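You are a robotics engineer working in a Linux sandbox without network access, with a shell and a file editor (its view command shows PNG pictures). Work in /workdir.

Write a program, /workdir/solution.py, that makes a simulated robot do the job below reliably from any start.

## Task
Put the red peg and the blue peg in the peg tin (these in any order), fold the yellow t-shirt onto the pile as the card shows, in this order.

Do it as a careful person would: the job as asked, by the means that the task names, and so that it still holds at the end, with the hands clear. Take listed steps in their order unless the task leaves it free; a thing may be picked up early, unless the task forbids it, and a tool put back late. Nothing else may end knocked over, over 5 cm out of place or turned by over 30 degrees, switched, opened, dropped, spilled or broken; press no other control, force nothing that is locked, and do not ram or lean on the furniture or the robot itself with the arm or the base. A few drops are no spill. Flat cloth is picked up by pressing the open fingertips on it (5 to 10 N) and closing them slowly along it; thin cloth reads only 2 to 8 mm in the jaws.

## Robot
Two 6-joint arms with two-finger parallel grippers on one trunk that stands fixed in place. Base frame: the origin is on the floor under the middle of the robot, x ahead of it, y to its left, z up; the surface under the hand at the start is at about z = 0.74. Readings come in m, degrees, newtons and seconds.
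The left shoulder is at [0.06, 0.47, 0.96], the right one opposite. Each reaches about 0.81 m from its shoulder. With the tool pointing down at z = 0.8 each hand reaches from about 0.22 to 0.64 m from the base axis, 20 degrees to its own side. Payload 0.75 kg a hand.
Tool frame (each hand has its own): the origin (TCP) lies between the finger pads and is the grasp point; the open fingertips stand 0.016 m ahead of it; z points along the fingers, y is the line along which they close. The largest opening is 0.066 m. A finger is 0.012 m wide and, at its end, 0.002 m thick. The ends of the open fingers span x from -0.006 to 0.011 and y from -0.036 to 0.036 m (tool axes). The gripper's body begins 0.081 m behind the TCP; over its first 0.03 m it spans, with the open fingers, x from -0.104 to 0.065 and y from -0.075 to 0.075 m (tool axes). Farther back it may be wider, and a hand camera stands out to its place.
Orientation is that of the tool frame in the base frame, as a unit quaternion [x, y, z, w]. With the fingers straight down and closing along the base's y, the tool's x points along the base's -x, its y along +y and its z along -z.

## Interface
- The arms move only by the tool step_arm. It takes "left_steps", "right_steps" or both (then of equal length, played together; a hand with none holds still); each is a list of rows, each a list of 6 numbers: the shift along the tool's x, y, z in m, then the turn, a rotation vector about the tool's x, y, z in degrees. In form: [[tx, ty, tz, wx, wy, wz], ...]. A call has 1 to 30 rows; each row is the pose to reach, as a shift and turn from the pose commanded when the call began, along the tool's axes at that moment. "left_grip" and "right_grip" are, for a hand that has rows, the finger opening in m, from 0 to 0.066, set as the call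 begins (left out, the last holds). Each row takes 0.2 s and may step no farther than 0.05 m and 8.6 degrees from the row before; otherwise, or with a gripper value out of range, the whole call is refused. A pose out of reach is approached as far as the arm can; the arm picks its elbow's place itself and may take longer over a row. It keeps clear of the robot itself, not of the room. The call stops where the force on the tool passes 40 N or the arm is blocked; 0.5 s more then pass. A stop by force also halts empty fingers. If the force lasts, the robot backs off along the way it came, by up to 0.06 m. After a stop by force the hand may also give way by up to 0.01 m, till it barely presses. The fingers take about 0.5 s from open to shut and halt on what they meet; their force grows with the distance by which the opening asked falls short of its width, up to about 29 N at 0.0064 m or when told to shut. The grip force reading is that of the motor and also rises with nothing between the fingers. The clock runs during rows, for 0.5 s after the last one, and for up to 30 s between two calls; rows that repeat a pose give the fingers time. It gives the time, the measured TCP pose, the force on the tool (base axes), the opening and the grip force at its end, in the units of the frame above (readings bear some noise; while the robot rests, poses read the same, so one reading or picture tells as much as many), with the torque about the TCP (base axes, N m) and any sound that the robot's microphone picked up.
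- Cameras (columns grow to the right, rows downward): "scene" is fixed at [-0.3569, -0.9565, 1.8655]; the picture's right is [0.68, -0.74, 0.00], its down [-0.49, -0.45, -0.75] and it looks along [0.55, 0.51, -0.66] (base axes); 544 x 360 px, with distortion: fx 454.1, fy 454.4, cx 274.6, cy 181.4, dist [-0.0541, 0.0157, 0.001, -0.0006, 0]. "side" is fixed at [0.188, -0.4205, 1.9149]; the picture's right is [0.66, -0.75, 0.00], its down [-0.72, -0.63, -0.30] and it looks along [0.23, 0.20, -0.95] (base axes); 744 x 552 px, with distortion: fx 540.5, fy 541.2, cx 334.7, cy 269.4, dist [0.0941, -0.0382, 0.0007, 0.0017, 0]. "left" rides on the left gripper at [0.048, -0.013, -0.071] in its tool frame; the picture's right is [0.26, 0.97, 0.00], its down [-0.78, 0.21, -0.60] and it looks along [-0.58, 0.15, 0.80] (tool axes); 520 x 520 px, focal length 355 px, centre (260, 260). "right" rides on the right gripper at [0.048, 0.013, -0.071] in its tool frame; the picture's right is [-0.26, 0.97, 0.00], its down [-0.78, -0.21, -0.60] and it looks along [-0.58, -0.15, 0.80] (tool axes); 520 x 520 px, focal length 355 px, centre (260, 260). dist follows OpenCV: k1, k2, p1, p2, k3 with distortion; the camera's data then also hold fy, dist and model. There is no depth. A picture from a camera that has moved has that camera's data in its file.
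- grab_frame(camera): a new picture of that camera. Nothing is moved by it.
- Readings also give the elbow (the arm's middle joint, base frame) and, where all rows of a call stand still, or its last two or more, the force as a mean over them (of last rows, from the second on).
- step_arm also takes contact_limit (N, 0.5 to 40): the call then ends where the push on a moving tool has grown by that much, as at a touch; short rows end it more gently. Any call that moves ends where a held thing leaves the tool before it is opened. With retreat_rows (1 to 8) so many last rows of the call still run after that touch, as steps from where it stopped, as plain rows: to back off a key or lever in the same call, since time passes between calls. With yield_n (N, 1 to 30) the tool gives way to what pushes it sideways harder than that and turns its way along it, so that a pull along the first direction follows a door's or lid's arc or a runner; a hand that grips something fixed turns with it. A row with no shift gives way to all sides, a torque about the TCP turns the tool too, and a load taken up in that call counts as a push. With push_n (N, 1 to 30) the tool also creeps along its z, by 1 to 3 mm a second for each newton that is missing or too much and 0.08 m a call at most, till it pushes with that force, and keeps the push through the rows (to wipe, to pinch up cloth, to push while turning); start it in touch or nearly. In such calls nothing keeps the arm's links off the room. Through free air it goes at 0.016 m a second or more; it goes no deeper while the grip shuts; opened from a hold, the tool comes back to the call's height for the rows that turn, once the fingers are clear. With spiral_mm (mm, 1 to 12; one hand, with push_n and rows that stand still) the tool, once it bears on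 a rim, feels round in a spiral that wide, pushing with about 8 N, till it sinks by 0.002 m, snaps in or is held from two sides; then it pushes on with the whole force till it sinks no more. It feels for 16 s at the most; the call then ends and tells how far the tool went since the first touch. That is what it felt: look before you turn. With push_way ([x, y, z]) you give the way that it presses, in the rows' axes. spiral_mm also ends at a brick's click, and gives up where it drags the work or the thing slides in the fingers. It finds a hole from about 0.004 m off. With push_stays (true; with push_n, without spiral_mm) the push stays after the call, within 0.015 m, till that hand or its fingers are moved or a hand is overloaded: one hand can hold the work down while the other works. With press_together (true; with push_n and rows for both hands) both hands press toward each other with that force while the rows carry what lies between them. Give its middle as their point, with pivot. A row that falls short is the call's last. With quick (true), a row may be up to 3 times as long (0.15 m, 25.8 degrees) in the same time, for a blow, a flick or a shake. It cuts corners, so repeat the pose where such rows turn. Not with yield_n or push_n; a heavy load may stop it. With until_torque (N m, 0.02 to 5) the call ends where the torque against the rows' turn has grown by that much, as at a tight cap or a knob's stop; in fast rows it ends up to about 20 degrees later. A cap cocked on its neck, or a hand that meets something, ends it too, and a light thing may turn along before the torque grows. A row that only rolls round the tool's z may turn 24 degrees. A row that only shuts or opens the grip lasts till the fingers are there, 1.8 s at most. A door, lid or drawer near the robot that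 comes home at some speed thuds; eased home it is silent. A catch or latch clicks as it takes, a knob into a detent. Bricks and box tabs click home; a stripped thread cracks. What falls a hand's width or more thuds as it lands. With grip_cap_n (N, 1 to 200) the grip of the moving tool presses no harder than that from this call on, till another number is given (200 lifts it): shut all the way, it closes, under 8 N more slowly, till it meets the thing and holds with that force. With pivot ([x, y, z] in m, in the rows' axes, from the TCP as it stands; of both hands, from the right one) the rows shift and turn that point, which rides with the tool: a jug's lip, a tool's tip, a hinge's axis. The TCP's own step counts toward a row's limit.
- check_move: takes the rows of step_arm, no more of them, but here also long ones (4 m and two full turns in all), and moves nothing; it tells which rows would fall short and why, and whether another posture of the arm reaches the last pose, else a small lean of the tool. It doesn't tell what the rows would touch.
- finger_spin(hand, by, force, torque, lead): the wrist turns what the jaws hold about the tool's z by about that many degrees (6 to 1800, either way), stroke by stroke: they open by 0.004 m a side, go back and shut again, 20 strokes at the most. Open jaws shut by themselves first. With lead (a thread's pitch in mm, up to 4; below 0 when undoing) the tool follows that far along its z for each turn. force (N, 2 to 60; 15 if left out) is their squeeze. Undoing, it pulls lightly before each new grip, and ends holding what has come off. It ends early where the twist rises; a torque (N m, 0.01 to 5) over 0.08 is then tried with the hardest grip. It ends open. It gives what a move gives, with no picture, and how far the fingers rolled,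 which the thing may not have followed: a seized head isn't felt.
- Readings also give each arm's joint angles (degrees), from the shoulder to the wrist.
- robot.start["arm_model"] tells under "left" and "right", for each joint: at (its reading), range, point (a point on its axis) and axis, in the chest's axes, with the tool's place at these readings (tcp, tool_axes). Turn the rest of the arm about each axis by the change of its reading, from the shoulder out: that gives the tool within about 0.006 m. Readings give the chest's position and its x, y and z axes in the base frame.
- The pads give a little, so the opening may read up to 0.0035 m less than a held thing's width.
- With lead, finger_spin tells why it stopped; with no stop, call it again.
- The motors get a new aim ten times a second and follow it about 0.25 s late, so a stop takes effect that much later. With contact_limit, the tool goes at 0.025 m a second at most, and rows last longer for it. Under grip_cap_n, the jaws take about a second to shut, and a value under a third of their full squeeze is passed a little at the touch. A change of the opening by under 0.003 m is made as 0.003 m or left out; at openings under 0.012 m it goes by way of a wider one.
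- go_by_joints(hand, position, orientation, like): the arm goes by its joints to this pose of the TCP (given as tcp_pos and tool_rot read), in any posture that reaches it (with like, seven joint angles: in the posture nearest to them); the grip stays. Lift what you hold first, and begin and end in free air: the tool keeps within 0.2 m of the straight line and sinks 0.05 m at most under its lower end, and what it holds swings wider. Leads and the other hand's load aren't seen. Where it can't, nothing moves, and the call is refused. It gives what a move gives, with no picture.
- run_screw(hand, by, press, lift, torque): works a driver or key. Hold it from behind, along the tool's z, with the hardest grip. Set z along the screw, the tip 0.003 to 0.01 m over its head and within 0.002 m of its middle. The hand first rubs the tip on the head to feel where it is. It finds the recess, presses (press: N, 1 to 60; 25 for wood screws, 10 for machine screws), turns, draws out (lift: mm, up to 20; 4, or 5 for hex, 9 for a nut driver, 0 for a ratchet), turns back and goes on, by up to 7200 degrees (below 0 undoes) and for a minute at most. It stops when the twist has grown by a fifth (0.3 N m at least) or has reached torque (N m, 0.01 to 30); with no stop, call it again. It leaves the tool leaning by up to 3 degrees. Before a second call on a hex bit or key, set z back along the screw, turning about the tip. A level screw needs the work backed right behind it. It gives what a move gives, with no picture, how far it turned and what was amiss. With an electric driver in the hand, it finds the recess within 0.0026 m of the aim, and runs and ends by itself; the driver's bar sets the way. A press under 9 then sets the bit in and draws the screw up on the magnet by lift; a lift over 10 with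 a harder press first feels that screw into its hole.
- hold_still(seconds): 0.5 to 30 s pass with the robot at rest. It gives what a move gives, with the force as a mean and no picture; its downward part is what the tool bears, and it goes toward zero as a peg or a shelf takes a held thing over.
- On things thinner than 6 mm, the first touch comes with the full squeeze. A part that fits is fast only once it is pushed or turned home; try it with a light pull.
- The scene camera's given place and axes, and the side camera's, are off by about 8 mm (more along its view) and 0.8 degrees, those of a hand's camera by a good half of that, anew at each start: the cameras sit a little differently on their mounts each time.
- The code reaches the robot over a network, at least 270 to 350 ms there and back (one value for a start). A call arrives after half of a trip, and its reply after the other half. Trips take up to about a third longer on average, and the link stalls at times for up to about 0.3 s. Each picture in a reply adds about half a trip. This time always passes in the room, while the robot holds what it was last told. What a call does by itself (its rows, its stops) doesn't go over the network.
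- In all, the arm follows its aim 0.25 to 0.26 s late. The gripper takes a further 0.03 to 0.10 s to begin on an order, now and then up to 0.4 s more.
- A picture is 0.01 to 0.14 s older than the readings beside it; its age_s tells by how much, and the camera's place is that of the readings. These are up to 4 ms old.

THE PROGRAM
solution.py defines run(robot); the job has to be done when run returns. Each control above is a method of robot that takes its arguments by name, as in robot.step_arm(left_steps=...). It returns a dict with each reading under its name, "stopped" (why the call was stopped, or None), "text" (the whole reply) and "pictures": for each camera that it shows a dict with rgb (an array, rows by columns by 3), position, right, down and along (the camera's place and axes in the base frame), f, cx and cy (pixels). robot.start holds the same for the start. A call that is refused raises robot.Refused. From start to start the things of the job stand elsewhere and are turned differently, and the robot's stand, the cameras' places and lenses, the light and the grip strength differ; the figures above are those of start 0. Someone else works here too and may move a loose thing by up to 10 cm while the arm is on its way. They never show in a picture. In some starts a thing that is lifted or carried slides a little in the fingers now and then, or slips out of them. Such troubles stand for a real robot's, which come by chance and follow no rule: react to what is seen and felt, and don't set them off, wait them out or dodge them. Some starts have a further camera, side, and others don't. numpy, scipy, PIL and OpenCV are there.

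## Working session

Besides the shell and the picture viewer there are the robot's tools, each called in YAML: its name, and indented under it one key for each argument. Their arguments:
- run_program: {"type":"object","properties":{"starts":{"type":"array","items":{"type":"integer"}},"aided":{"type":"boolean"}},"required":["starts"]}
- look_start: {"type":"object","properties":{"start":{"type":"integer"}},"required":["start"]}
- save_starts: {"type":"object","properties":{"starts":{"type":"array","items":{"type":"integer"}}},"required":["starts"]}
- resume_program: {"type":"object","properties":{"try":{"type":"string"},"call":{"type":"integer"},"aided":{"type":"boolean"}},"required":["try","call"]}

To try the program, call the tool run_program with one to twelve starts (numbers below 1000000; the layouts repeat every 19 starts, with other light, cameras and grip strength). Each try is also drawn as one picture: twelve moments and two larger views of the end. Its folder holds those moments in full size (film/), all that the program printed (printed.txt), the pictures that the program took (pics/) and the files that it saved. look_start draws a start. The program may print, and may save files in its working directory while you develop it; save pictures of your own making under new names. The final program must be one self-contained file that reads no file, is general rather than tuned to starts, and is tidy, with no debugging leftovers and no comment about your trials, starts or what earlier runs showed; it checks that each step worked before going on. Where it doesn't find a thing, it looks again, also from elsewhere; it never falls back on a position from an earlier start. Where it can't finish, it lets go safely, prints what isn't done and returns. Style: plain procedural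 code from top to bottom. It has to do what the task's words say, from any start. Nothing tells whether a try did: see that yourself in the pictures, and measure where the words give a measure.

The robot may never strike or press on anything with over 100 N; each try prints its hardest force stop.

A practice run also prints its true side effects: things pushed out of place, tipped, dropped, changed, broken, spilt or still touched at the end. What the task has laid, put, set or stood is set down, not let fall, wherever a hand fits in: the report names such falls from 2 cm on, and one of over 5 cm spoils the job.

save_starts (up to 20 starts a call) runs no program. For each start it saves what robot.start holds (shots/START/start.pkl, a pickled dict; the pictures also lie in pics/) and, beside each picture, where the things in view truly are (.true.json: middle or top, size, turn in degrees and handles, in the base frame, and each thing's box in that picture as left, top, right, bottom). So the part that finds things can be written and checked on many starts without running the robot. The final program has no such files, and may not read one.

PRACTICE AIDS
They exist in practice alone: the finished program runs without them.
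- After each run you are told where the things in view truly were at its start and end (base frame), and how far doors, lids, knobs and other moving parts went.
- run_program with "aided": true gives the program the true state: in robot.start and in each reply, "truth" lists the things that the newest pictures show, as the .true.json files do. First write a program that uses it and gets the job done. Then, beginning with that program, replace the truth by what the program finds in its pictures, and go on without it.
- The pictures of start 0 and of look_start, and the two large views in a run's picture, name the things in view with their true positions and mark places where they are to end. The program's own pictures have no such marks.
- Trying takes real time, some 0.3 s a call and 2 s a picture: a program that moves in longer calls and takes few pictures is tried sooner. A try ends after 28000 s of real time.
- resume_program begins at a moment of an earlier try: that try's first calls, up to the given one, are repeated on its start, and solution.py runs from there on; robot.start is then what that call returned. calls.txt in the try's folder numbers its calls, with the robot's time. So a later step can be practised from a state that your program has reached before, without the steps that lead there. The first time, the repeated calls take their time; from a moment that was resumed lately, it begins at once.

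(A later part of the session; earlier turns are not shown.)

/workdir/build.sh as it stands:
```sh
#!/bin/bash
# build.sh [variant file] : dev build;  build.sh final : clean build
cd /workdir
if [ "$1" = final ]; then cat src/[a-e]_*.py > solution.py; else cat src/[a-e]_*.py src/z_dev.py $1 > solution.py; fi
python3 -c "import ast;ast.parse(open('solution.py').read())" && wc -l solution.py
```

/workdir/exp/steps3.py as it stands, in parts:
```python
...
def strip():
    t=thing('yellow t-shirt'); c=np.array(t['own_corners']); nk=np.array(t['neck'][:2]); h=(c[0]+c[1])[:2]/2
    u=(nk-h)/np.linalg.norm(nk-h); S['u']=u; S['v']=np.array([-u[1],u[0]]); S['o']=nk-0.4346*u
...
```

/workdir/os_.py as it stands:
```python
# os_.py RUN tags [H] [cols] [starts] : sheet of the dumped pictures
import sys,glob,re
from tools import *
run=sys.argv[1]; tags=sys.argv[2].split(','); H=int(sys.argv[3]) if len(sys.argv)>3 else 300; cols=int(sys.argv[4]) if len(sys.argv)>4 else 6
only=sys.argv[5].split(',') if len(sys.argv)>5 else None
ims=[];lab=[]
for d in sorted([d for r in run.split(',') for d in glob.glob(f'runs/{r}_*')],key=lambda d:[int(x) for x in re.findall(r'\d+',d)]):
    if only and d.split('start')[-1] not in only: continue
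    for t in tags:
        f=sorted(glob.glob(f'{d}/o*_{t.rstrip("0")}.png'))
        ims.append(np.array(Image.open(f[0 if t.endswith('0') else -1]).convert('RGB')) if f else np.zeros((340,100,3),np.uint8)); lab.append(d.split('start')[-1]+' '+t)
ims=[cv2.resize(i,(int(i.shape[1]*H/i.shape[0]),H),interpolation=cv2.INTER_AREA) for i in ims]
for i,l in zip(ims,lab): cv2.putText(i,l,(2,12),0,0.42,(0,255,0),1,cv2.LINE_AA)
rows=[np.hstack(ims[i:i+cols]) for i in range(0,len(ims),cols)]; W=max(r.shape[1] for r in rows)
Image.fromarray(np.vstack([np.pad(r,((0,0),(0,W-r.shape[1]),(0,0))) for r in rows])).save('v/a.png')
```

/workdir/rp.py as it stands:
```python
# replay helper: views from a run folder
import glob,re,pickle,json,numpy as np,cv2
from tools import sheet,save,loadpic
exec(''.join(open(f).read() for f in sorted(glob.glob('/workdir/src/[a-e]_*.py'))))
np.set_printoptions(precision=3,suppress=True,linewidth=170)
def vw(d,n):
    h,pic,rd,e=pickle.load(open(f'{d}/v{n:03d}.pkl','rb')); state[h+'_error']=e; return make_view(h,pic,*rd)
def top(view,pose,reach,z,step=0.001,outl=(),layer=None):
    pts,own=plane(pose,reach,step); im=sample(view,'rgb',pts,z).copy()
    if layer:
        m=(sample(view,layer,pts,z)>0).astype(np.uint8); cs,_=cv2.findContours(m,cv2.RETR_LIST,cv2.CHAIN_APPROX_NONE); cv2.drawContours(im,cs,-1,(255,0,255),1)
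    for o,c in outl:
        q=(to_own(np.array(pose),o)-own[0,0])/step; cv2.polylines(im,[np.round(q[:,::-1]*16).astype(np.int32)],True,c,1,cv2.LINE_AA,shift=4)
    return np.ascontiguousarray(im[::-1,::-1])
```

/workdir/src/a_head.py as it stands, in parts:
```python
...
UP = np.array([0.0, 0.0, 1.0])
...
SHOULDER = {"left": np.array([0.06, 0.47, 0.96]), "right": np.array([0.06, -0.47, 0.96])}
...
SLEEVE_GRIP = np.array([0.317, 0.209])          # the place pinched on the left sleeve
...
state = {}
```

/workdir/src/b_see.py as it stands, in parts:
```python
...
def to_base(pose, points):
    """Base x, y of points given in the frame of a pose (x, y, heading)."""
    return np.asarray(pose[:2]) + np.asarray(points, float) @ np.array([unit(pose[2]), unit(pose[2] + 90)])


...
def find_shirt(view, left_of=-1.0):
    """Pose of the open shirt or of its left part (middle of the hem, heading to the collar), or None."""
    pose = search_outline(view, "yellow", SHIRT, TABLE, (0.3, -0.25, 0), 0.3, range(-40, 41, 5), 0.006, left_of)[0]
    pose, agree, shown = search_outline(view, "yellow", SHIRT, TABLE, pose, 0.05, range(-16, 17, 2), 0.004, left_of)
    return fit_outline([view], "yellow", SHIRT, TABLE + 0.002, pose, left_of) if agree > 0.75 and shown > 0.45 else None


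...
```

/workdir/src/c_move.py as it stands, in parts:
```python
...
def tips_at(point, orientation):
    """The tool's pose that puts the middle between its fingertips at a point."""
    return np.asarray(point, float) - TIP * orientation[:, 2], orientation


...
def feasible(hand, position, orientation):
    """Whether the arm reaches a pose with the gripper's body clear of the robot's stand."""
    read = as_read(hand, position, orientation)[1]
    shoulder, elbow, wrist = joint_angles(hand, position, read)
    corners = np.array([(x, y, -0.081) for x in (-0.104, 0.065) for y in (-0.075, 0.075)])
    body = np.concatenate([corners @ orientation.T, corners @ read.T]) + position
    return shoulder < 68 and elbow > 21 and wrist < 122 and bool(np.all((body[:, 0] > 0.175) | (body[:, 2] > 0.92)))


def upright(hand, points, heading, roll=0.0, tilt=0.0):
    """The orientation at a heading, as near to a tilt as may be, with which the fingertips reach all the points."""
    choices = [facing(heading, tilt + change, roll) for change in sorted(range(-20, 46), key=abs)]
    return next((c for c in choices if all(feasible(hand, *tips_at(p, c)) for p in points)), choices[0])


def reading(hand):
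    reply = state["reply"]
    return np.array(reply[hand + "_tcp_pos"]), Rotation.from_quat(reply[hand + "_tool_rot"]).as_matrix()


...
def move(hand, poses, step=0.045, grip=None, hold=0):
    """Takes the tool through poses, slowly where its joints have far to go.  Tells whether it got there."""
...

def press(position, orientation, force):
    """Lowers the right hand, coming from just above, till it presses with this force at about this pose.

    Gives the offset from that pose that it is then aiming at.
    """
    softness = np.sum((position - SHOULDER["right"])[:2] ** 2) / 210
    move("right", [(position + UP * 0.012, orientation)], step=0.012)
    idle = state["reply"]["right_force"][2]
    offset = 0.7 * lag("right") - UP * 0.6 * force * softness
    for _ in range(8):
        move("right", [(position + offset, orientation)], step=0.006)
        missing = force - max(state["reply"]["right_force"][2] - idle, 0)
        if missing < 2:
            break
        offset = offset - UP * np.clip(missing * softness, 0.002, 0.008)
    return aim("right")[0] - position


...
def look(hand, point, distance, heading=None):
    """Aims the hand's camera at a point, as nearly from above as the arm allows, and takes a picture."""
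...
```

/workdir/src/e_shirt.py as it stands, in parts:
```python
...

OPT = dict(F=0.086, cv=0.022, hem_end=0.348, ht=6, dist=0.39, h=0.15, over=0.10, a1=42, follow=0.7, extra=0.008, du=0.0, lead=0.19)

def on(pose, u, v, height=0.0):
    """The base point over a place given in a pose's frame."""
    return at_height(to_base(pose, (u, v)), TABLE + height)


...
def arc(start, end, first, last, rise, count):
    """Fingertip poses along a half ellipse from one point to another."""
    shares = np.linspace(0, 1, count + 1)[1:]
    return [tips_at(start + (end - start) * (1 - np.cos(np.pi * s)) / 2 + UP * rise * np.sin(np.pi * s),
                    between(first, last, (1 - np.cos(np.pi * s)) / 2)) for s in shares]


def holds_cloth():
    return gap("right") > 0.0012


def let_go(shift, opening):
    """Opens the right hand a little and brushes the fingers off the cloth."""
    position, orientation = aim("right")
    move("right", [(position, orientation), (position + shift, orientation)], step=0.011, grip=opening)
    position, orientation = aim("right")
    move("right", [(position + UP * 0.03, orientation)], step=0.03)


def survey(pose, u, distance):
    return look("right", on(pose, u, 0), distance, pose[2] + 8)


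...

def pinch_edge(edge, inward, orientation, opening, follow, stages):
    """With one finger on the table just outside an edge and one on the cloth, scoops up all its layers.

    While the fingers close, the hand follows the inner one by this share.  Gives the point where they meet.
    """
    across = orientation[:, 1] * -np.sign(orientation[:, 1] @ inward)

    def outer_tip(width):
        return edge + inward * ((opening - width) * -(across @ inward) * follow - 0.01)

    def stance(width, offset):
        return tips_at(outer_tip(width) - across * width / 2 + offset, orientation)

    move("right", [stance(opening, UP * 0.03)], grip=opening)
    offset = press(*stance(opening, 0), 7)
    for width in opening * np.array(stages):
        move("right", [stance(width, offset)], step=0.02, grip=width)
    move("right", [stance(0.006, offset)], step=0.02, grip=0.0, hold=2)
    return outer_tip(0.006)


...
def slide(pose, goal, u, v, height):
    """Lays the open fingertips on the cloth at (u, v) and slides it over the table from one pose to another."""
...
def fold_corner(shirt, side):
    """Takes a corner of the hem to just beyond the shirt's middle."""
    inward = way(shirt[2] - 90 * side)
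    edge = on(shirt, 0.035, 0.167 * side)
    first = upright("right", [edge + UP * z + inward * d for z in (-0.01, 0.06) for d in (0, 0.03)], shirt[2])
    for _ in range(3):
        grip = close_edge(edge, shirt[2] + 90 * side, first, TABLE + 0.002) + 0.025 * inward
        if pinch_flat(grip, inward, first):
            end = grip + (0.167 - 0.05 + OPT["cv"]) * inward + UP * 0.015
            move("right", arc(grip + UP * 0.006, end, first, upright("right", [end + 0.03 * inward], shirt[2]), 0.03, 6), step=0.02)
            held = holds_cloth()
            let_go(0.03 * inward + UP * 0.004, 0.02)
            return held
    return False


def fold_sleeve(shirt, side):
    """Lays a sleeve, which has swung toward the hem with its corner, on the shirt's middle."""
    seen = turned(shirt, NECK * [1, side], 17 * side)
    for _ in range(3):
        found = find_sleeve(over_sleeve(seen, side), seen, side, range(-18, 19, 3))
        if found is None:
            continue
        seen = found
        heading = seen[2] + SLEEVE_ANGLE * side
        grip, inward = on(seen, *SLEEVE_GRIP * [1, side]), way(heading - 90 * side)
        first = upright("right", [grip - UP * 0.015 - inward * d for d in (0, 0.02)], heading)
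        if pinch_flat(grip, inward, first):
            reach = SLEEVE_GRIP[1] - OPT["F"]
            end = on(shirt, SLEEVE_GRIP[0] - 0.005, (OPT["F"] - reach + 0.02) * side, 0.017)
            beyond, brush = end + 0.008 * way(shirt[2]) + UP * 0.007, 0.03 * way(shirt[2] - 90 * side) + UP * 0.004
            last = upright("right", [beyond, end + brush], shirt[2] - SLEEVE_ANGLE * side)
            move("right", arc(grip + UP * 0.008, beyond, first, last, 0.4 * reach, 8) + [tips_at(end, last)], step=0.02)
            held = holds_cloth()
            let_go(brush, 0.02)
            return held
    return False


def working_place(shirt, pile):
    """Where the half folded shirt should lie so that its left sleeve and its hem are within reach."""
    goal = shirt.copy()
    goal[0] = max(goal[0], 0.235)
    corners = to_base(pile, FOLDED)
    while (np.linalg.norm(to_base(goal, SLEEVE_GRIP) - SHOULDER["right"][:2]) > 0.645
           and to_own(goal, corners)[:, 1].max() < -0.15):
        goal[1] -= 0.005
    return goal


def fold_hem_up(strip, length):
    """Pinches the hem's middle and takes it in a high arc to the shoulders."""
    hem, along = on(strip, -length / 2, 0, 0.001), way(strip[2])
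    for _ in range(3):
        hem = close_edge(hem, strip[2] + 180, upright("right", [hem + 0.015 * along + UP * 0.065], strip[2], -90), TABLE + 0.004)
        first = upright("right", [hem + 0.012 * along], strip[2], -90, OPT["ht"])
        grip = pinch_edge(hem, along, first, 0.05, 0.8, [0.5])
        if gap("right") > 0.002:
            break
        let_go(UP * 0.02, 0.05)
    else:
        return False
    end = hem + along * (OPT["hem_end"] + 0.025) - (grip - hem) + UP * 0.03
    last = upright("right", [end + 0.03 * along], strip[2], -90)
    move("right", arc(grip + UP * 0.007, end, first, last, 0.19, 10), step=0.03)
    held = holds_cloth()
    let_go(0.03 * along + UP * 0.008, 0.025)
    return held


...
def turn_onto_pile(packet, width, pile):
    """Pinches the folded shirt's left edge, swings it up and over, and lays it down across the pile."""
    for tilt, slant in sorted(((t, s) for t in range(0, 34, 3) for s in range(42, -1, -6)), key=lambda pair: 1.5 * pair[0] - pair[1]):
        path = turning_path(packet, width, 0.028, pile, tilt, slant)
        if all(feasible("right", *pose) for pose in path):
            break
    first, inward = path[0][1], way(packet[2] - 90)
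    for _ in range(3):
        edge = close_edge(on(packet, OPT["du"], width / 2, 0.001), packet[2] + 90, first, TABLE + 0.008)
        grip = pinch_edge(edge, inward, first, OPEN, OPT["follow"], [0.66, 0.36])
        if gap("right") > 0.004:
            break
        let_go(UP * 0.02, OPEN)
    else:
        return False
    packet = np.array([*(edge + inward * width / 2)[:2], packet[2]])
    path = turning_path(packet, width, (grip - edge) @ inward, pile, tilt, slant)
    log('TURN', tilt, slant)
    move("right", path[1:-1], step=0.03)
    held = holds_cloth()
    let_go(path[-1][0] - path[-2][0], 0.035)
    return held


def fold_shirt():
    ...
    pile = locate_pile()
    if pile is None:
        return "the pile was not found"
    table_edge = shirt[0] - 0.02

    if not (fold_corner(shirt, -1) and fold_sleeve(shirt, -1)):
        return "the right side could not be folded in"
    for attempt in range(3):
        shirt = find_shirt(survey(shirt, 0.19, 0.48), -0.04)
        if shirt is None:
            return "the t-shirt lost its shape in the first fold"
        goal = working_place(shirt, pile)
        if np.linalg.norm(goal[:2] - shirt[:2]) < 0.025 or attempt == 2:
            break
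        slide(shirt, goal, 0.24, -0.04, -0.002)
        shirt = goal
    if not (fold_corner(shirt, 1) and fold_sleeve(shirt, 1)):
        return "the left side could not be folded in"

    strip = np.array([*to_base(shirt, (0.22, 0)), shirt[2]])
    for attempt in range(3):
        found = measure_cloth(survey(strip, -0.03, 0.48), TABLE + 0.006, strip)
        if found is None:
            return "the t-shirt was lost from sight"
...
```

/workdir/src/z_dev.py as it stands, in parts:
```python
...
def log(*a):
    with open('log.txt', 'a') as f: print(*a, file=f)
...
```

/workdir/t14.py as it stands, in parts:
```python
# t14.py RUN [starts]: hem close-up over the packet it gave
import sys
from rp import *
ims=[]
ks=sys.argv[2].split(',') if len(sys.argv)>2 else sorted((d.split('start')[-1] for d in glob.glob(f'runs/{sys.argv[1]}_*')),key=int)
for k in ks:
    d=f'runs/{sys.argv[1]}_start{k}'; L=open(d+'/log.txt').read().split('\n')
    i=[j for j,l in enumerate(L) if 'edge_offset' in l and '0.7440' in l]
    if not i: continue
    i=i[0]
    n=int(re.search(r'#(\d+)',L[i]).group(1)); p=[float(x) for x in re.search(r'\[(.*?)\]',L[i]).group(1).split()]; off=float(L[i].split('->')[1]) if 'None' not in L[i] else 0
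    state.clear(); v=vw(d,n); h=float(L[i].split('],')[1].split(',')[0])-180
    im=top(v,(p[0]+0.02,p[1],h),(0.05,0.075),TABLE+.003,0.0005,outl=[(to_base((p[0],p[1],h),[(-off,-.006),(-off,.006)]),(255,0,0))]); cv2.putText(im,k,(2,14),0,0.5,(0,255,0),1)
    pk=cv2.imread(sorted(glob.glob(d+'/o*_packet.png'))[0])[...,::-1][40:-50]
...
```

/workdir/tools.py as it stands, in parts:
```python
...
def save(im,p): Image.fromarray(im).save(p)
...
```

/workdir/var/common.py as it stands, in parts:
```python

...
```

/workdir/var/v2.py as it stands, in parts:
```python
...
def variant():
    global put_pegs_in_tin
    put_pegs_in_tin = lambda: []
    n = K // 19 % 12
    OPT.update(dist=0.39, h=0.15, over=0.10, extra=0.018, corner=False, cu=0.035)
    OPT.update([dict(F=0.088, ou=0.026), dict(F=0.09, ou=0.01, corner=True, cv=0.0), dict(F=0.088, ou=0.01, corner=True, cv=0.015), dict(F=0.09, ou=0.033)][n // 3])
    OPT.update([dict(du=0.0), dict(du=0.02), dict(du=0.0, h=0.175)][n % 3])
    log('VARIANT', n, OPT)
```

View /workdir/v/a.png

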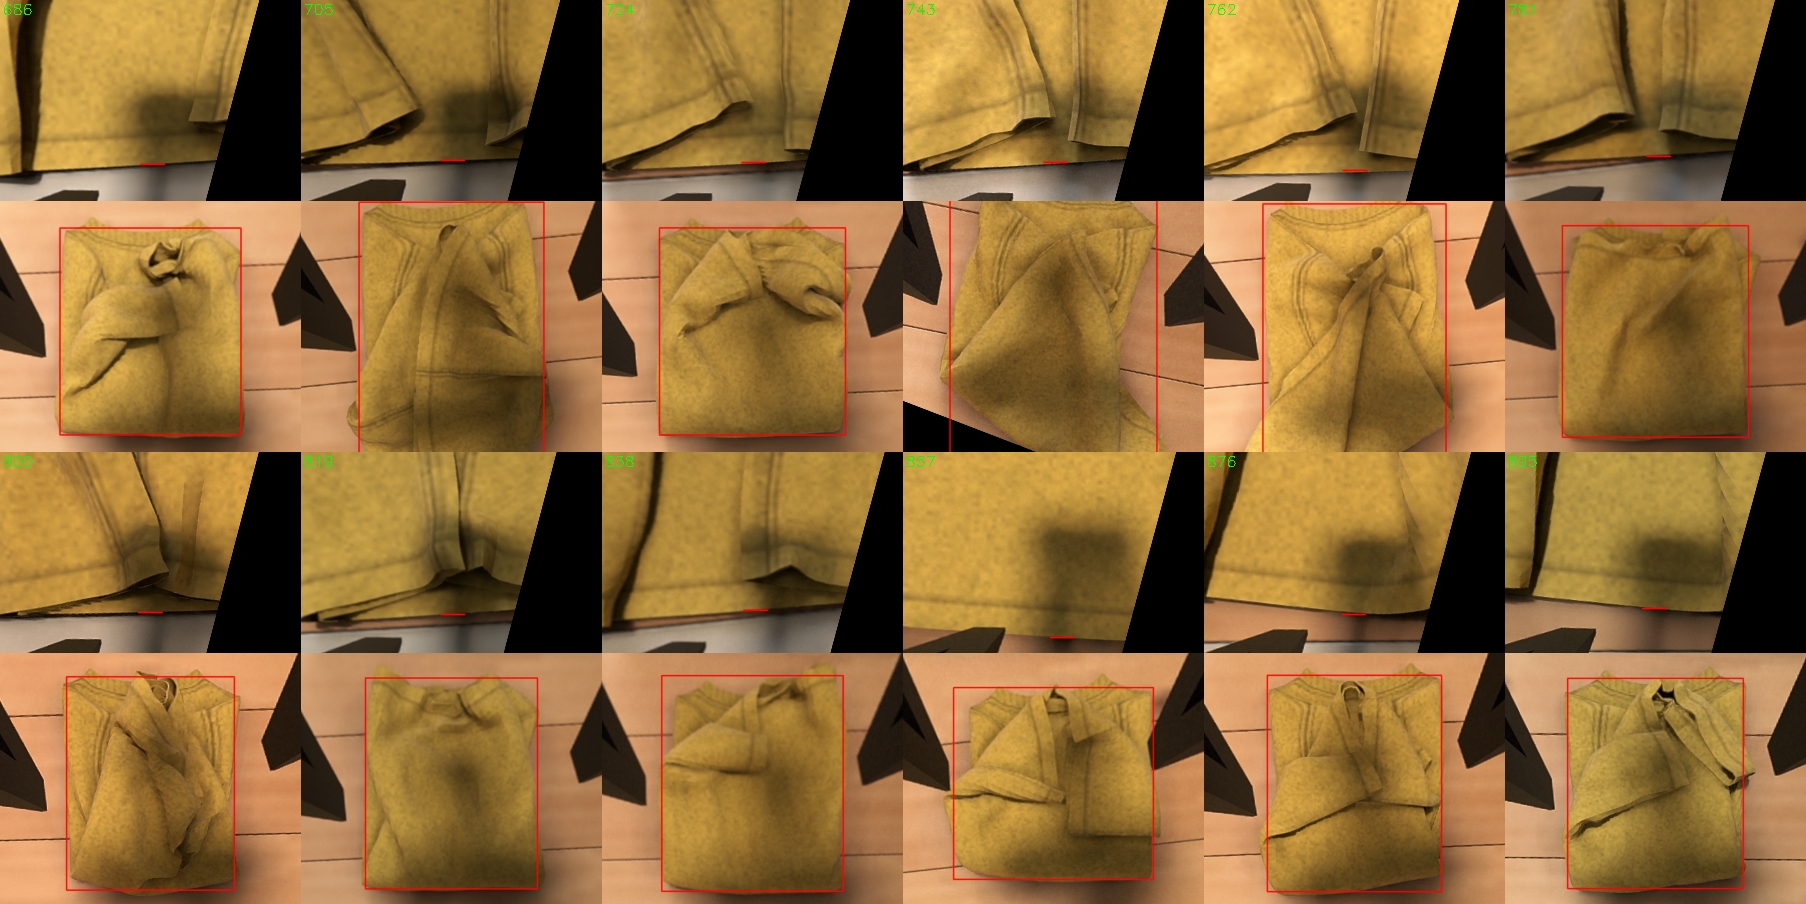

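```bash
cd /workdir; grep -v "  mv" runs/018_start932/log.txt | cut -c1-170; ls runs/018_start932/*.png; python3 - <<'E'
from tools import *
import glob,pickle
d='runs/018_start932'
ims=[np.array(Image.open(f).convert('RGB')) for f in sorted(glob.glob(d+'/o*.png'))]
ims.append(pickle.load(open(d+'/v045.pkl','rb'))[1]['rgb'])
ims=[cv2.resize(i,(int(i.shape[1]*380/i.shape[0]),380)) for i in ims]
Image.fromarray(np.hstack(ims)).save('v/a.png')
E
```

```text
VARIANT 1 {'F': 0.086, 'cv': 0.022, 'hem_end': 0.348, 'ht': 6, 'dist': 0.3, 'h': 0.155, 'over': 0.1, 'a1': 42, 'follow': 0.85, 'extra': 0.008, 'du': 0.0, 'lead': 0.19, 'v
6.3 #4 find_shirt(view) -> [ 0.206 -0.13   2.039]
9.4 #6 find_sleeve(view,[ 0.206 -0.13   2.039],-1) -> [ 0.244 -0.134  2.039]
15.4 #10 find_shirt(view) -> [ 0.199 -0.14   2.655]
ERR right [-2.3111  4.5084 -1.3636]
15.4 #10 calibrate[..] -> [ 0.256 -0.145  2.268]
20.4 #12 find_pile(view) -> [ 0.396 -0.515 -3.051]
22.8 #14 find_pile(view) -> [ 0.395 -0.511 -4.581]
25.6 #16 edge_offset(view,[ 0.297 -0.311  0.74 ],-87.7317,0.7420) -> -0.0020
30.7 #20 press([ 0.297 -0.304  0.756],#,6) -> [-0.002 -0.002 -0.003]
39.7 #25 fold_corner([ 0.256 -0.145  2.268],-1) -> True
42.3 #27 find_sleeve(view,[  0.288  -0.018 -14.732],-1,range(-18, 19, 3)) -> [  0.289  -0.008 -19.176]
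47.0 #30 press([ 0.505 -0.323  0.756],#,6) -> [-0.001 -0.002 -0.004]
57.0 #35 fold_sleeve([ 0.256 -0.145  2.268],-1) -> True
59.9 #37 find_shirt(view,-0.0400) -> [ 0.254 -0.149  3.405]
68.6 #41 slide([ 0.254 -0.149  3.405],[ 0.254 -0.274  3.405],0.2400,-0.0400,-0.0020) -> None
71.2 #43 find_shirt(view,-0.0400) -> [ 0.236 -0.262 -4.664]
74.3 #45 edge_offset(view,[ 0.285 -0.098  0.74 ],85.3364,0.7420) -> None
78.9 #48 press([ 0.284 -0.103  0.756],#,6) -> [-0.     0.    -0.003]
86.2 #54 edge_offset(view,[ 0.285 -0.098  0.74 ],85.3364,0.7420) -> None
90.7 #57 press([ 0.284 -0.103  0.756],#,6) -> [-0.001  0.    -0.003]
98.3 #63 edge_offset(view,[ 0.285 -0.098  0.74 ],85.3364,0.7420) -> None
102.8 #66 press([ 0.284 -0.103  0.756],#,6) -> [ 0.001  0.001 -0.003]
108.6 #70 fold_corner([ 0.236 -0.262 -4.664],1) -> False
runs/018_start932/film.png
runs/018_start932/o01_slR.png
runs/018_start932/o02_half.png
runs/018_start932/o03_half.png
```

View /workdir/v/a.png

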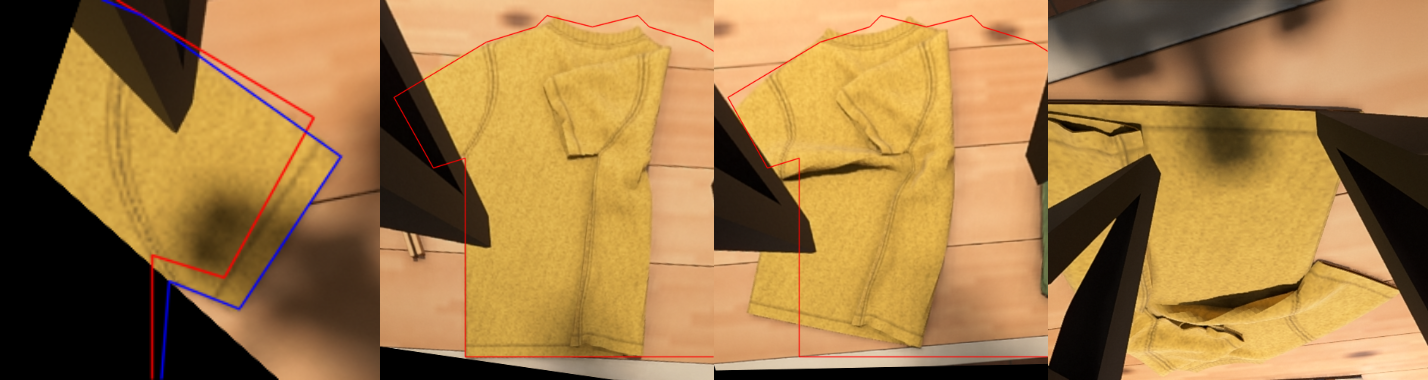

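```bash
cd /workdir && python3 - <<'E'
s=open('src/e_shirt.py').read()
def rep(a,b):
    global s
    assert s.count(a)==1,(s.count(a),a)
    s=s.replace(a,b)
rep('''    for width in opening * np.array(stages):
        move("right", [stance(width, offset)], step=0.02, grip=width)
    move("right", [stance(0.006, offset)], step=0.02, grip=0.0, hold=2)
''','''    for width in stages:
        move("right", [stance(width, offset)], step=0.02, grip=width)
        offset = offset + UP * softness(edge) * max(state["reply"]["right_force"][2] - 15, 0)
    move("right", [stance(0.006, offset)], step=0.02, grip=0.0, hold=2)
''')
rep('''def pinch_edge(edge, inward, orientation, opening, follow, stages):''','''def pinch_edge(edge, inward, orientation, opening, follow, stages):''')
rep("(opening - width) * -(across @ inward) * follow - 0.01)","(opening - width) * -(across @ inward) * follow - 0.008)")
rep('''        first = upright("right", [hem + 0.012 * along], strip[2], -90, OPT["ht"])
        grip = pinch_edge(hem, along, first, 0.05, 0.8, [0.5])''','''        first = upright("right", [hem + (OPT["hw"] / 2 - 0.012) * along], strip[2], -90, OPT["ht"])
        log("HEMTILT", np.degrees(np.arcsin(first[:, 2] @ along)))
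        grip = pinch_edge(hem, along, first, OPT["hw"], OPT["hf"], OPT["hw"] * np.array([0.8, 0.6, 0.4, 0.25]))''')
rep('''OPEN, OPT["follow"], [0.66, 0.36])''','''OPEN, OPT["follow"], [0.05, 0.035, 0.022])''')
rep('''    move("right", arc(grip + UP * 0.007, end, first, last, 0.19, 10), step=0.03)
    held = holds_cloth()
''','''    held = carry(arc(grip + UP * 0.007, end, first, last, OPT["hh"], 10), 0.03)
''')
rep('''            move("right", arc(grip + UP * 0.006, end, first, upright("right", [end + 0.03 * inward], shirt[2]), 0.03, 6), step=0.02)
            held = holds_cloth()
''','''            held = carry(arc(grip + UP * 0.006, end, first, upright("right", [end + 0.03 * inward], shirt[2]), 0.03, 6), 0.02)
''')
rep('''            move("right", arc(grip + UP * 0.008, beyond, first, last, 0.4 * reach, 8) + [tips_at(end, last)], step=0.02)
            held = holds_cloth()
''','''            held = carry(arc(grip + UP * 0.008, beyond, first, last, 0.4 * reach, 8) + [tips_at(end, last)], 0.02)
''')
rep('''    move("right", path[1:-1], step=0.03)
    held = holds_cloth()
''','''    held = carry(path[1:-1], 0.03)
''')
rep('''def let_go(shift, opening):''','''def carry(path, step):
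    """Takes the pinched cloth along a path, going on more slowly after a stop.  Tells whether it is still held."""
    for _ in range(3):
        if move("right", path, step=step):
            break
        nearest = int(np.argmin([np.linalg.norm(position - reading("right")[0]) for position, _ in path]))
        path, step = path[min(nearest + 1, len(path) - 1):], 0.6 * step
    return holds_cloth()


def let_go(shift, opening):''')
rep('''    while (np.linalg.norm(to_base(goal, SLEEVE_GRIP) - SHOULDER["right"][:2]) > 0.645
''','''    while (np.linalg.norm(to_base(goal, (0.28, 0.175)) - SHOULDER["right"][:2]) > 0.675
''')
rep('''        shirt = find_shirt(survey(shirt, 0.19, 0.48), -0.04)''','''        shirt = find_shirt(look("right", on(shirt, 0.19, 0.05), 0.48, shirt[2] + 8), -0.04)''')
rep('''        if np.linalg.norm(goal[:2] - shirt[:2]) < 0.025 or attempt == 2:
            break
        slide(shirt, goal, 0.24, -0.04, -0.002)
''','''        if np.linalg.norm(goal[:2] - shirt[:2]) < 0.018 or attempt == 2:
            break
        for u in (0.33, 0.11):
            slide(shirt, goal, u, -0.04, -0.002)
''')
rep("goal[0] = max(goal[0], 0.235)","goal[0] = max(goal[0], 0.225)")
rep("hem_end=0.348, ht=6,","hem_end=0.325, ht=6, hw=0.066, hf=0.8, hh=0.19,")
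rep("extra=0.008","extra=0.018")
open('src/e_shirt.py','w').write(s)
s=open('src/c_move.py').read()
rep('''def press(position, orientation, force):''','''def softness(position):
    """How far the right hand gives way upward for each newton."""
    return np.sum((position - SHOULDER["right"])[:2] ** 2) / 210


def press(position, orientation, force):''')
rep('''    softness = np.sum((position - SHOULDER["right"])[:2] ** 2) / 210
''','')
rep("0.6 * force * softness","0.6 * force * softness(position)")
rep("missing * softness,","missing * softness(position),")
rep("elbow > 21","elbow > 30")
open('src/c_move.py','w').write(s)
E
cat > var/v5.py <<'E'

def variant():
    global put_pegs_in_tin
    put_pegs_in_tin = lambda: []
    n = K // 19 % 6
    OPT.update([dict(dist=0.39, h=0.15, via=[(0.19, 0.10, 1), (0.05, 0.10, 1), (-0.02, 0.092, 1)]),
                dict(dist=0.27, h=0.16, via=[(0.11, 0.155, 0.6), (0.02, 0.125, 1), (-0.04, 0.095, 1)])][n % 2])
    OPT.update([dict(ht=10), dict(ht=14), dict(ht=18, hf=0.6)][n // 2])
    log('VARIANT', n, OPT)
E
./build.sh "var/common.py var/v5.py"; cat > ks.py <<'E'
# ks.py MOD lay:variant ... : fresh start numbers
import sys,glob
used={int(d.split('start')[-1]) for d in glob.glob('runs/*_start*')}; m=int(sys.argv[1]); out=[]
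for a in sys.argv[2:]:
    l,n=map(int,a.split(':')); k=next(k for k in range(912,99999) if k%19==l and k//19%m==n and k not in used); used.add(k); out.append(k)
print(out)
E
python3 ks.py 6 1:0 2:1 18:2 0:3 13:4 10:5 6:0 5:1 2:2 1:3 3:4 2:5; python3 - <<'E'
import pickle,json,glob,numpy as np
for k in range(19):
    f=glob.glob(f'/workdir/shots/{k}/pics/*scene*.true.json')+glob.glob(f'/workdir/shots/{k}/*scene*.true.json')
    if not f: continue
    t=json.load(open(f[0])); t=t if isinstance(t,list) else t.get('things',t)
    for o in t:
        if 'yellow' in str(o.get('name')): print(k,np.round(o.get('middle'),2),end='; ')
E
```

```text
996 solution.py
[913, 1047, 968, 969, 1001, 1017, 1032, 1050, 1066, 970, 991, 1009]Traceback (most recent call last):
  File "<stdin>", line 7, in <module>
    return _wrapfunc(a, 'round', decimals=decimals, out=out)
    return _wrapit(obj, method, *args, **kwds)
    result = getattr(arr, method)(*args, **kwds)
TypeError: unsupported operand type(s) for *: 'NoneType' and 'float'
```

run_program:
  starts: [913,1047,968,969,1001,1017,1032,1050,1066,970,991,1009]

```text
start 913: the program ran to its end; ended at 202 s after 114 calls; force stops 1, the hardest at 40 N; side effects: none; picture: runs/019_start913/film.png
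truly, at the start (base frame, m): red peg middle [0.322, 0.294, 0.748], turned -81.0 degrees; wash tin top [0.445, 0.22, 0.744], turned -90.0 degrees; blue peg middle [0.41, 0.106, 0.748], turned 21.0 degrees; yellow t-shirt middle [0.481, -0.129, 0.742], its own corners (two of the hem, then the upper outer ends) [[0.259, -0.308, 0.742], [0.241, 0.025, 0.742], [0.583, 0.129, 0.743], [0.609, -0.376, 0.743]], the middle of its top edge [0.684, -0.119, 0.742], 100% lying open; peg tin middle [0.445, 0.22, 0.757], turned -90.0 degrees
truly, at the end (base frame, m): red peg middle [0.322, 0.294, 0.748], turned -81.0 degrees; wash tin top [0.445, 0.22, 0.744], turned -90.0 degrees; blue peg middle [0.41, 0.106, 0.748], turned 21.0 degrees; yellow t-shirt middle [0.347, -0.522, 0.795], its own corners (two of the hem, then the upper outer ends) [[0.456, -0.468, 0.787], [0.454, -0.519, 0.787], [0.364, -0.484, 0.79], [0.386, -0.577, 0.804]], the middle of its top edge [0.454, -0.51, 0.79], 24% lying open; folded blue t-shirt middle [0.388, -0.551, 0.771], turned -86.0 degrees; folded green t-shirt middle [0.397, -0.54, 0.75], turned -91.0 degrees; peg tin middle [0.445, 0.22, 0.757], turned -90.0 degrees

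start 1047: the program ran to its end; ended at 181 s after 100 calls; force stops 0; side effects: none; picture: runs/019_start1047/film.png
truly, at the start (base frame, m): red peg middle [0.291, 0.068, 0.748], turned -33.0 degrees; wash tin top [0.445, 0.12, 0.744], turned -90.0 degrees; blue peg middle [0.454, 0.281, 0.748], turned 5.0 degrees; yellow t-shirt middle [0.481, -0.23, 0.742], its own corners (two of the hem, then the upper outer ends) [[0.259, -0.408, 0.742], [0.241, -0.076, 0.742], [0.583, 0.028, 0.743], [0.609, -0.476, 0.743]], the middle of its top edge [0.684, -0.219, 0.742], 100% lying open; peg tin middle [0.445, 0.12, 0.757], turned -90.0 degrees
truly, at the end (base frame, m): red peg middle [0.291, 0.068, 0.748], turned -33.0 degrees; wash tin top [0.445, 0.12, 0.744], turned -90.0 degrees; blue peg middle [0.454, 0.281, 0.748], turned 5.0 degrees; yellow t-shirt middle [0.368, -0.642, 0.798], its own corners (two of the hem, then the upper outer ends) [[0.486, -0.557, 0.799], [0.439, -0.653, 0.783], [0.405, -0.583, 0.794], [0.396, -0.696, 0.808]], the middle of its top edge [0.463, -0.638, 0.784], 23% lying open; folded blue t-shirt middle [0.379, -0.637, 0.771], turned -93.0 degrees; folded green t-shirt middle [0.389, -0.637, 0.75], turned -96.0 degrees; peg tin middle [0.445, 0.12, 0.757], turned -90.0 degrees

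start 968: the program ran to its end; ended at 176 s after 97 calls; force stops 1, the hardest at 40 N; side effects: none; picture: runs/019_start968/film.png
truly, at the start (base frame, m): red peg middle [0.461, 0.207, 0.748], turned 179.0 degrees; wash tin top [0.545, 0.07, 0.744], turned -90.0 degrees; blue peg middle [0.437, 0.077, 0.748], turned 42.0 degrees; yellow t-shirt middle [0.581, -0.28, 0.742], its own corners (two of the hem, then the upper outer ends) [[0.359, -0.458, 0.742], [0.341, -0.126, 0.742], [0.683, -0.022, 0.743], [0.709, -0.526, 0.743]], the middle of its top edge [0.784, -0.269, 0.742], 100% lying open; peg tin middle [0.545, 0.07, 0.757], turned -90.0 degrees
truly, at the end (base frame, m): red peg middle [0.461, 0.207, 0.748], turned 179.0 degrees; wash tin top [0.545, 0.07, 0.744], turned -90.0 degrees; blue peg middle [0.437, 0.077, 0.748], turned 42.0 degrees; yellow t-shirt middle [0.51, -0.684, 0.804], its own corners (two of the hem, then the upper outer ends) [[0.542, -0.622, 0.783], [0.428, -0.678, 0.785], [0.541, -0.641, 0.803], [0.559, -0.683, 0.788]], the middle of its top edge [0.607, -0.633, 0.783], 23% lying open; folded blue t-shirt middle [0.51, -0.672, 0.771], turned -61.0 degrees; folded green t-shirt middle [0.515, -0.665, 0.75], turned -64.0 degrees

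start 969: the program ran to its end; ended at 204 s after 116 calls; force stops 1, the hardest at 45 N; side effects: none; picture: runs/019_start969/film.png
truly, at the start (base frame, m): red peg middle [0.324, 0.203, 0.748], turned -159.0 degrees; wash tin top [0.395, 0.07, 0.744], turned -90.0 degrees; blue peg middle [0.28, 0.014, 0.748], turned 105.0 degrees; yellow t-shirt middle [0.431, -0.28, 0.742], its own corners (two of the hem, then the upper outer ends) [[0.209, -0.458, 0.742], [0.191, -0.126, 0.742], [0.533, -0.022, 0.743], [0.559, -0.526, 0.743]], the middle of its top edge [0.634, -0.269, 0.742], 100% lying open; peg tin middle [0.395, 0.07, 0.757], turned -90.0 degrees
truly, at the end (base frame, m): red peg middle [0.324, 0.203, 0.748], turned -159.0 degrees; wash tin top [0.395, 0.07, 0.744], turned -90.0 degrees; blue peg middle [0.28, 0.014, 0.748], turned 105.0 degrees; yellow t-shirt middle [0.335, -0.713, 0.799], its own corners (two of the hem, then the upper outer ends) [[0.365, -0.726, 0.783], [0.353, -0.764, 0.783], [0.369, -0.657, 0.788], [0.359, -0.76, 0.809]], the middle of its top edge [0.434, -0.732, 0.783], 24% lying open; folded blue t-shirt middle [0.344, -0.709, 0.771], turned -105.0 degrees; folded green t-shirt middle [0.354, -0.709, 0.75], turned -108.0 degrees

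start 1001: the program ran to its end; ended at 173 s after 100 calls; force stops 0; side effects: none; picture: runs/019_start1001/film.png
truly, at the start (base frame, m): red peg middle [0.308, 0.075, 0.748], turned 177.0 degrees; wash tin top [0.445, 0.07, 0.744], turned -90.0 degrees; blue peg middle [0.368, -0.081, 0.748], turned -5.0 degrees; yellow t-shirt middle [0.481, -0.28, 0.742], its own corners (two of the hem, then the upper outer ends) [[0.259, -0.458, 0.742], [0.241, -0.126, 0.742], [0.583, -0.022, 0.743], [0.609, -0.526, 0.743]], the middle of its top edge [0.684, -0.269, 0.742], 100% lying open; peg tin middle [0.445, 0.07, 0.757], turned -90.0 degrees
truly, at the end (base frame, m): red peg middle [0.308, 0.075, 0.748], turned 177.0 degrees; wash tin top [0.445, 0.07, 0.744], turned -90.0 degrees; blue peg middle [0.368, -0.081, 0.748], turned -5.0 degrees; yellow t-shirt middle [0.48, -0.713, 0.795], its own corners (two of the hem, then the upper outer ends) [[0.564, -0.589, 0.785], [0.602, -0.716, 0.787], [0.489, -0.653, 0.79], [0.518, -0.757, 0.798]], the middle of its top edge [0.571, -0.669, 0.788], 27% lying open; folded blue t-shirt middle [0.48, -0.703, 0.771], turned -70.0 degrees; folded green t-shirt middle [0.488, -0.694, 0.75], turned -73.0 degrees; folding card middle [0.828, -0.569, 0.873], turned -90.0 degrees

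start 1017: the program ran to its end; ended at 182 s after 97 calls; force stops 0; side effects: none; picture: runs/019_start1017/film.png
truly, at the start (base frame, m): red peg middle [0.363, 0.332, 0.748], turned -107.0 degrees; wash tin top [0.445, 0.17, 0.744], turned -90.0 degrees; blue peg middle [0.348, 0.129, 0.748], turned -96.0 degrees; yellow t-shirt middle [0.481, -0.18, 0.742], its own corners (two of the hem, then the upper outer ends) [[0.259, -0.358, 0.742], [0.241, -0.026, 0.742], [0.583, 0.078, 0.743], [0.609, -0.426, 0.743]], the middle of its top edge [0.684, -0.169, 0.742], 100% lying open; peg tin middle [0.445, 0.17, 0.757], turned -90.0 degrees
truly, at the end (base frame, m): red peg middle [0.363, 0.332, 0.748], turned -107.0 degrees; wash tin top [0.445, 0.17, 0.744], turned -90.0 degrees; blue peg middle [0.348, 0.129, 0.748], turned -96.0 degrees; yellow t-shirt middle [0.477, -0.614, 0.798], its own corners (two of the hem, then the upper outer ends) [[0.584, -0.492, 0.78], [0.533, -0.603, 0.783], [0.499, -0.561, 0.79], [0.52, -0.667, 0.808]], the middle of its top edge [0.571, -0.589, 0.787], 25% lying open; folded blue t-shirt middle [0.481, -0.613, 0.771], turned -77.0 degrees; folded green t-shirt middle [0.491, -0.6, 0.75], turned -79.0 degrees; peg tin middle [0.445, 0.17, 0.757], turned -90.0 degrees; folding card middle [0.792, -0.504, 0.873], turned -92.0 degrees

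start 1032: the program ran to its end; ended at 181 s after 101 calls; force stops 0; side effects: none; picture: runs/019_start1032/film.png
truly, at the start (base frame, m): red peg middle [0.369, 0.117, 0.748], turned -80.0 degrees; wash tin top [0.455, 0.08, 0.744], turned 83.0 degrees; blue peg middle [0.317, 0.175, 0.748], turned -79.0 degrees; yellow t-shirt middle [0.531, -0.28, 0.742], its own corners (two of the hem, then the upper outer ends) [[0.309, -0.458, 0.742], [0.291, -0.126, 0.742], [0.633, -0.022, 0.743], [0.659, -0.526, 0.743]], the middle of its top edge [0.734, -0.269, 0.742], 100% lying open; peg tin middle [0.455, 0.08, 0.757], turned 83.0 degrees
truly, at the end (base frame, m): red peg middle [0.369, 0.117, 0.748], turned -80.0 degrees; wash tin top [0.455, 0.08, 0.744], turned 83.0 degrees; blue peg middle [0.317, 0.175, 0.748], turned -79.0 degrees; yellow t-shirt middle [0.529, -0.7, 0.798], its own corners (two of the hem, then the upper outer ends) [[0.62, -0.666, 0.783], [0.578, -0.709, 0.783], [0.573, -0.653, 0.796], [0.577, -0.754, 0.804]], the middle of its top edge [0.643, -0.688, 0.783], 26% lying open; folded blue t-shirt middle [0.545, -0.689, 0.771], turned -85.0 degrees; folded green t-shirt middle [0.557, -0.682, 0.75], turned -88.0 degrees

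start 1050: the program ran to its end; ended at 225 s after 128 calls; force stops 0; side effects: none; picture: runs/019_start1050/film.png
truly, at the start (base frame, m): red peg middle [0.276, 0.146, 0.748], turned -151.0 degrees; wash tin top [0.395, 0.02, 0.744], turned -90.0 degrees; blue peg middle [0.255, -0.077, 0.748], turned 26.0 degrees; yellow t-shirt middle [0.431, -0.329, 0.742], its own corners (two of the hem, then the upper outer ends) [[0.209, -0.508, 0.742], [0.191, -0.175, 0.742], [0.533, -0.071, 0.743], [0.559, -0.576, 0.743]], the middle of its top edge [0.634, -0.319, 0.742], 100% lying open; peg tin middle [0.395, 0.02, 0.757], turned -90.0 degrees
truly, at the end (base frame, m): red peg middle [0.276, 0.146, 0.748], turned -151.0 degrees; wash tin top [0.395, 0.02, 0.744], turned -90.0 degrees; blue peg middle [0.255, -0.077, 0.748], turned 26.0 degrees; yellow t-shirt middle [0.361, -0.749, 0.801], its own corners (two of the hem, then the upper outer ends) [[0.42, -0.725, 0.783], [0.414, -0.82, 0.782], [0.366, -0.68, 0.791], [0.405, -0.798, 0.813]], the middle of its top edge [0.452, -0.729, 0.783], 23% lying open; folded blue t-shirt middle [0.367, -0.736, 0.771], turned -72.0 degrees; folded green t-shirt middle [0.376, -0.726, 0.75], turned -75.0 degrees

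start 1066: the program ran to its end; ended at 192 s after 102 calls; force stops 0; side effects: none; picture: runs/019_start1066/film.png
truly, at the start (base frame, m): red peg middle [0.291, 0.068, 0.748], turned -33.0 degrees; wash tin top [0.445, 0.12, 0.744], turned -90.0 degrees; blue peg middle [0.454, 0.281, 0.748], turned 5.0 degrees; yellow t-shirt middle [0.481, -0.23, 0.742], its own corners (two of the hem, then the upper outer ends) [[0.259, -0.408, 0.742], [0.241, -0.076, 0.742], [0.583, 0.028, 0.743], [0.609, -0.476, 0.743]], the middle of its top edge [0.684, -0.219, 0.742], 100% lying open; peg tin middle [0.445, 0.12, 0.757], turned -90.0 degrees
truly, at the end (base frame, m): red peg middle [0.291, 0.068, 0.748], turned -33.0 degrees; wash tin top [0.445, 0.12, 0.744], turned -90.0 degrees; blue peg middle [0.454, 0.281, 0.748], turned 5.0 degrees; yellow t-shirt middle [0.367, -0.646, 0.797], its own corners (two of the hem, then the upper outer ends) [[0.479, -0.542, 0.795], [0.436, -0.65, 0.783], [0.405, -0.593, 0.787], [0.404, -0.701, 0.808]], the middle of its top edge [0.47, -0.648, 0.783], 26% lying open; folded blue t-shirt middle [0.379, -0.637, 0.771], turned -93.0 degrees; folded green t-shirt middle [0.389, -0.637, 0.75], turned -96.0 degrees; peg tin middle [0.445, 0.12, 0.757], turned -90.0 degrees

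start 970: the program ran to its end; ended at 200 s after 114 calls; force stops 0; side effects: none; picture: runs/019_start970/film.png
truly, at the start (base frame, m): red peg middle [0.322, 0.294, 0.748], turned -81.0 degrees; wash tin top [0.445, 0.22, 0.744], turned -90.0 degrees; blue peg middle [0.41, 0.106, 0.748], turned 21.0 degrees; yellow t-shirt middle [0.481, -0.129, 0.742], its own corners (two of the hem, then the upper outer ends) [[0.259, -0.308, 0.742], [0.241, 0.025, 0.742], [0.583, 0.129, 0.743], [0.609, -0.376, 0.743]], the middle of its top edge [0.684, -0.119, 0.742], 100% lying open; peg tin middle [0.445, 0.22, 0.757], turned -90.0 degrees
truly, at the end (base frame, m): red peg middle [0.322, 0.294, 0.748], turned -81.0 degrees; wash tin top [0.445, 0.22, 0.744], turned -90.0 degrees; blue peg middle [0.41, 0.106, 0.748], turned 21.0 degrees; yellow t-shirt middle [0.359, -0.514, 0.797], its own corners (two of the hem, then the upper outer ends) [[0.45, -0.538, 0.789], [0.456, -0.532, 0.798], [0.403, -0.476, 0.794], [0.401, -0.566, 0.803]], the middle of its top edge [0.453, -0.49, 0.798], 25% lying open; folded blue t-shirt middle [0.393, -0.521, 0.771], turned -93.0 degrees; folded green t-shirt middle [0.403, -0.521, 0.75], turned -96.0 degrees; peg tin middle [0.445, 0.22, 0.757], turned -90.0 degrees

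start 991: the program ran to its end; ended at 174 s after 99 calls; force stops 0; side effects: none; picture: runs/019_start991/film.png
truly, at the start (base frame, m): red peg middle [0.315, -0.003, 0.748], turned -79.0 degrees; wash tin top [0.495, 0.07, 0.744], turned -90.0 degrees; blue peg middle [0.382, 0.029, 0.748], turned -129.0 degrees; yellow t-shirt middle [0.531, -0.28, 0.742], its own corners (two of the hem, then the upper outer ends) [[0.309, -0.458, 0.742], [0.291, -0.126, 0.742], [0.633, -0.022, 0.743], [0.659, -0.526, 0.743]], the middle of its top edge [0.734, -0.269, 0.742], 100% lying open; peg tin middle [0.495, 0.07, 0.757], turned -90.0 degrees
truly, at the end (base frame, m): red peg middle [0.315, -0.003, 0.748], turned -79.0 degrees; wash tin top [0.495, 0.07, 0.744], turned -90.0 degrees; blue peg middle [0.382, 0.029, 0.748], turned -129.0 degrees; yellow t-shirt middle [0.506, -0.688, 0.796], its own corners (two of the hem, then the upper outer ends) [[0.562, -0.557, 0.79], [0.571, -0.645, 0.783], [0.493, -0.626, 0.801], [0.564, -0.712, 0.804]], the middle of its top edge [0.585, -0.626, 0.794], 25% lying open; folded blue t-shirt middle [0.517, -0.669, 0.771], turned -63.0 degrees; folded green t-shirt middle [0.524, -0.665, 0.75], turned -66.0 degrees; folding card middle [0.864, -0.546, 0.873], turned -93.0 degrees

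start 1009: the program ran to its end; ended at 182 s after 104 calls; force stops 0; side effects: none; picture: runs/019_start1009/film.png
truly, at the start (base frame, m): red peg middle [0.291, 0.068, 0.748], turned -33.0 degrees; wash tin top [0.445, 0.12, 0.744], turned -90.0 degrees; blue peg middle [0.454, 0.281, 0.748], turned 5.0 degrees; yellow t-shirt middle [0.481, -0.23, 0.742], its own corners (two of the hem, then the upper outer ends) [[0.259, -0.408, 0.742], [0.241, -0.076, 0.742], [0.583, 0.028, 0.743], [0.609, -0.476, 0.743]], the middle of its top edge [0.684, -0.219, 0.742], 100% lying open; peg tin middle [0.445, 0.12, 0.757], turned -90.0 degrees
truly, at the end (base frame, m): red peg middle [0.291, 0.068, 0.748], turned -33.0 degrees; wash tin top [0.445, 0.12, 0.744], turned -90.0 degrees; blue peg middle [0.454, 0.281, 0.748], turned 5.0 degrees; yellow t-shirt middle [0.367, -0.594, 0.79], its own corners (two of the hem, then the upper outer ends) [[0.444, -0.472, 0.747], [0.432, -0.488, 0.742], [0.411, -0.601, 0.783], [0.403, -0.709, 0.802]], the middle of its top edge [0.473, -0.637, 0.783], 32% lying open; folded blue t-shirt middle [0.379, -0.637, 0.771], turned -93.0 degrees; folded green t-shirt middle [0.389, -0.637, 0.75], turned -96.0 degrees; peg tin middle [0.445, 0.12, 0.757], turned -90.0 degrees
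```

```bash
cd /workdir && cat > sm.sh <<'E'
# sm.sh RUN : one line per try
for d in $(ls -d runs/$1_* | sort -t t -k3 -n); do echo ${d##*start} $(grep -h -E "VARIANT" $d/log.txt | cut -c1-10) $(grep -h -E "^HEMTILT|^TURN|FINAL" $d/log.txt | cut -c1-48) stops $(grep -c STOP $d/log.txt) slides $(grep -c " slide" $d/log.txt); done
E
bash sm.sh 019; python3 os_.py 019 strip,packet0,final 270 9
```

```text
913 VARIANT 0 HEMTILT 10.0 TURN 12 42 FINAL [-32. -11.] 9.5 [201. 175.] 0.946 stops 1 slides 4
968 VARIANT 2 HEMTILT 13.999999999999998 TURN 6 0 FINAL [ 12. -11.] -12.5 [216. 167.] 0.783 stops 1 slides 1
969 VARIANT 3 HEMTILT 5.0 TURN 0 42 FINAL [ 3. -8.] 0.0 [191. 191.] 0.814 stops 2 slides 4
970 VARIANT 3 HEMTILT 14.0 TURN 0 42 FINAL [-27. 2.] 3.5 [206. 176.] 0.93 stops 0 slides 4
991 VARIANT 4 HEMTILT 18.0 TURN 0 0 FINAL [ -9. -10.] 8.5 [202. 181.] 0.818 stops 0 slides 1
1001 VARIANT 4 HEMTILT 7.000000000000001 TURN 3 6 FINAL [ 7. -8.] -2.0 [204. 192.] 0.835 stops 1 slides 1
1009 VARIANT 5 HEMTILT 14.999999999999996 TURN 0 42 FINAL [-1. 37.] 30.0 [170. 278.] 0.719 stops 7 slides 1
1017 VARIANT 5 HEMTILT 8.0 TURN 0 24 FINAL [5. 3.] -5.0 [202. 192.] 0.894 stops 0 slides 1
1032 VARIANT 0 HEMTILT 10.0 TURN 0 0 FINAL [-6. -9.] 1.0 [213. 174.] 0.951 stops 0 slides 1
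1047 VARIANT 1 HEMTILT 10.000000000000002 TURN 0 42 FINAL [ 1. -7.] 2.5 [202. 182.] 0.819 stops 0 slides 1
1050 VARIANT 1 HEMTILT 6.000000000000001 TURN 0 24 FINAL [-2. -7.] -5.0 [195. 172.] 0.805 stops 2 slides 6
1066 VARIANT 2 HEMTILT 8.000000000000002 TURN 0 42 FINAL [-4. -6.] 6.0 [210. 190.] 0.93 stops 1 slides 2
```

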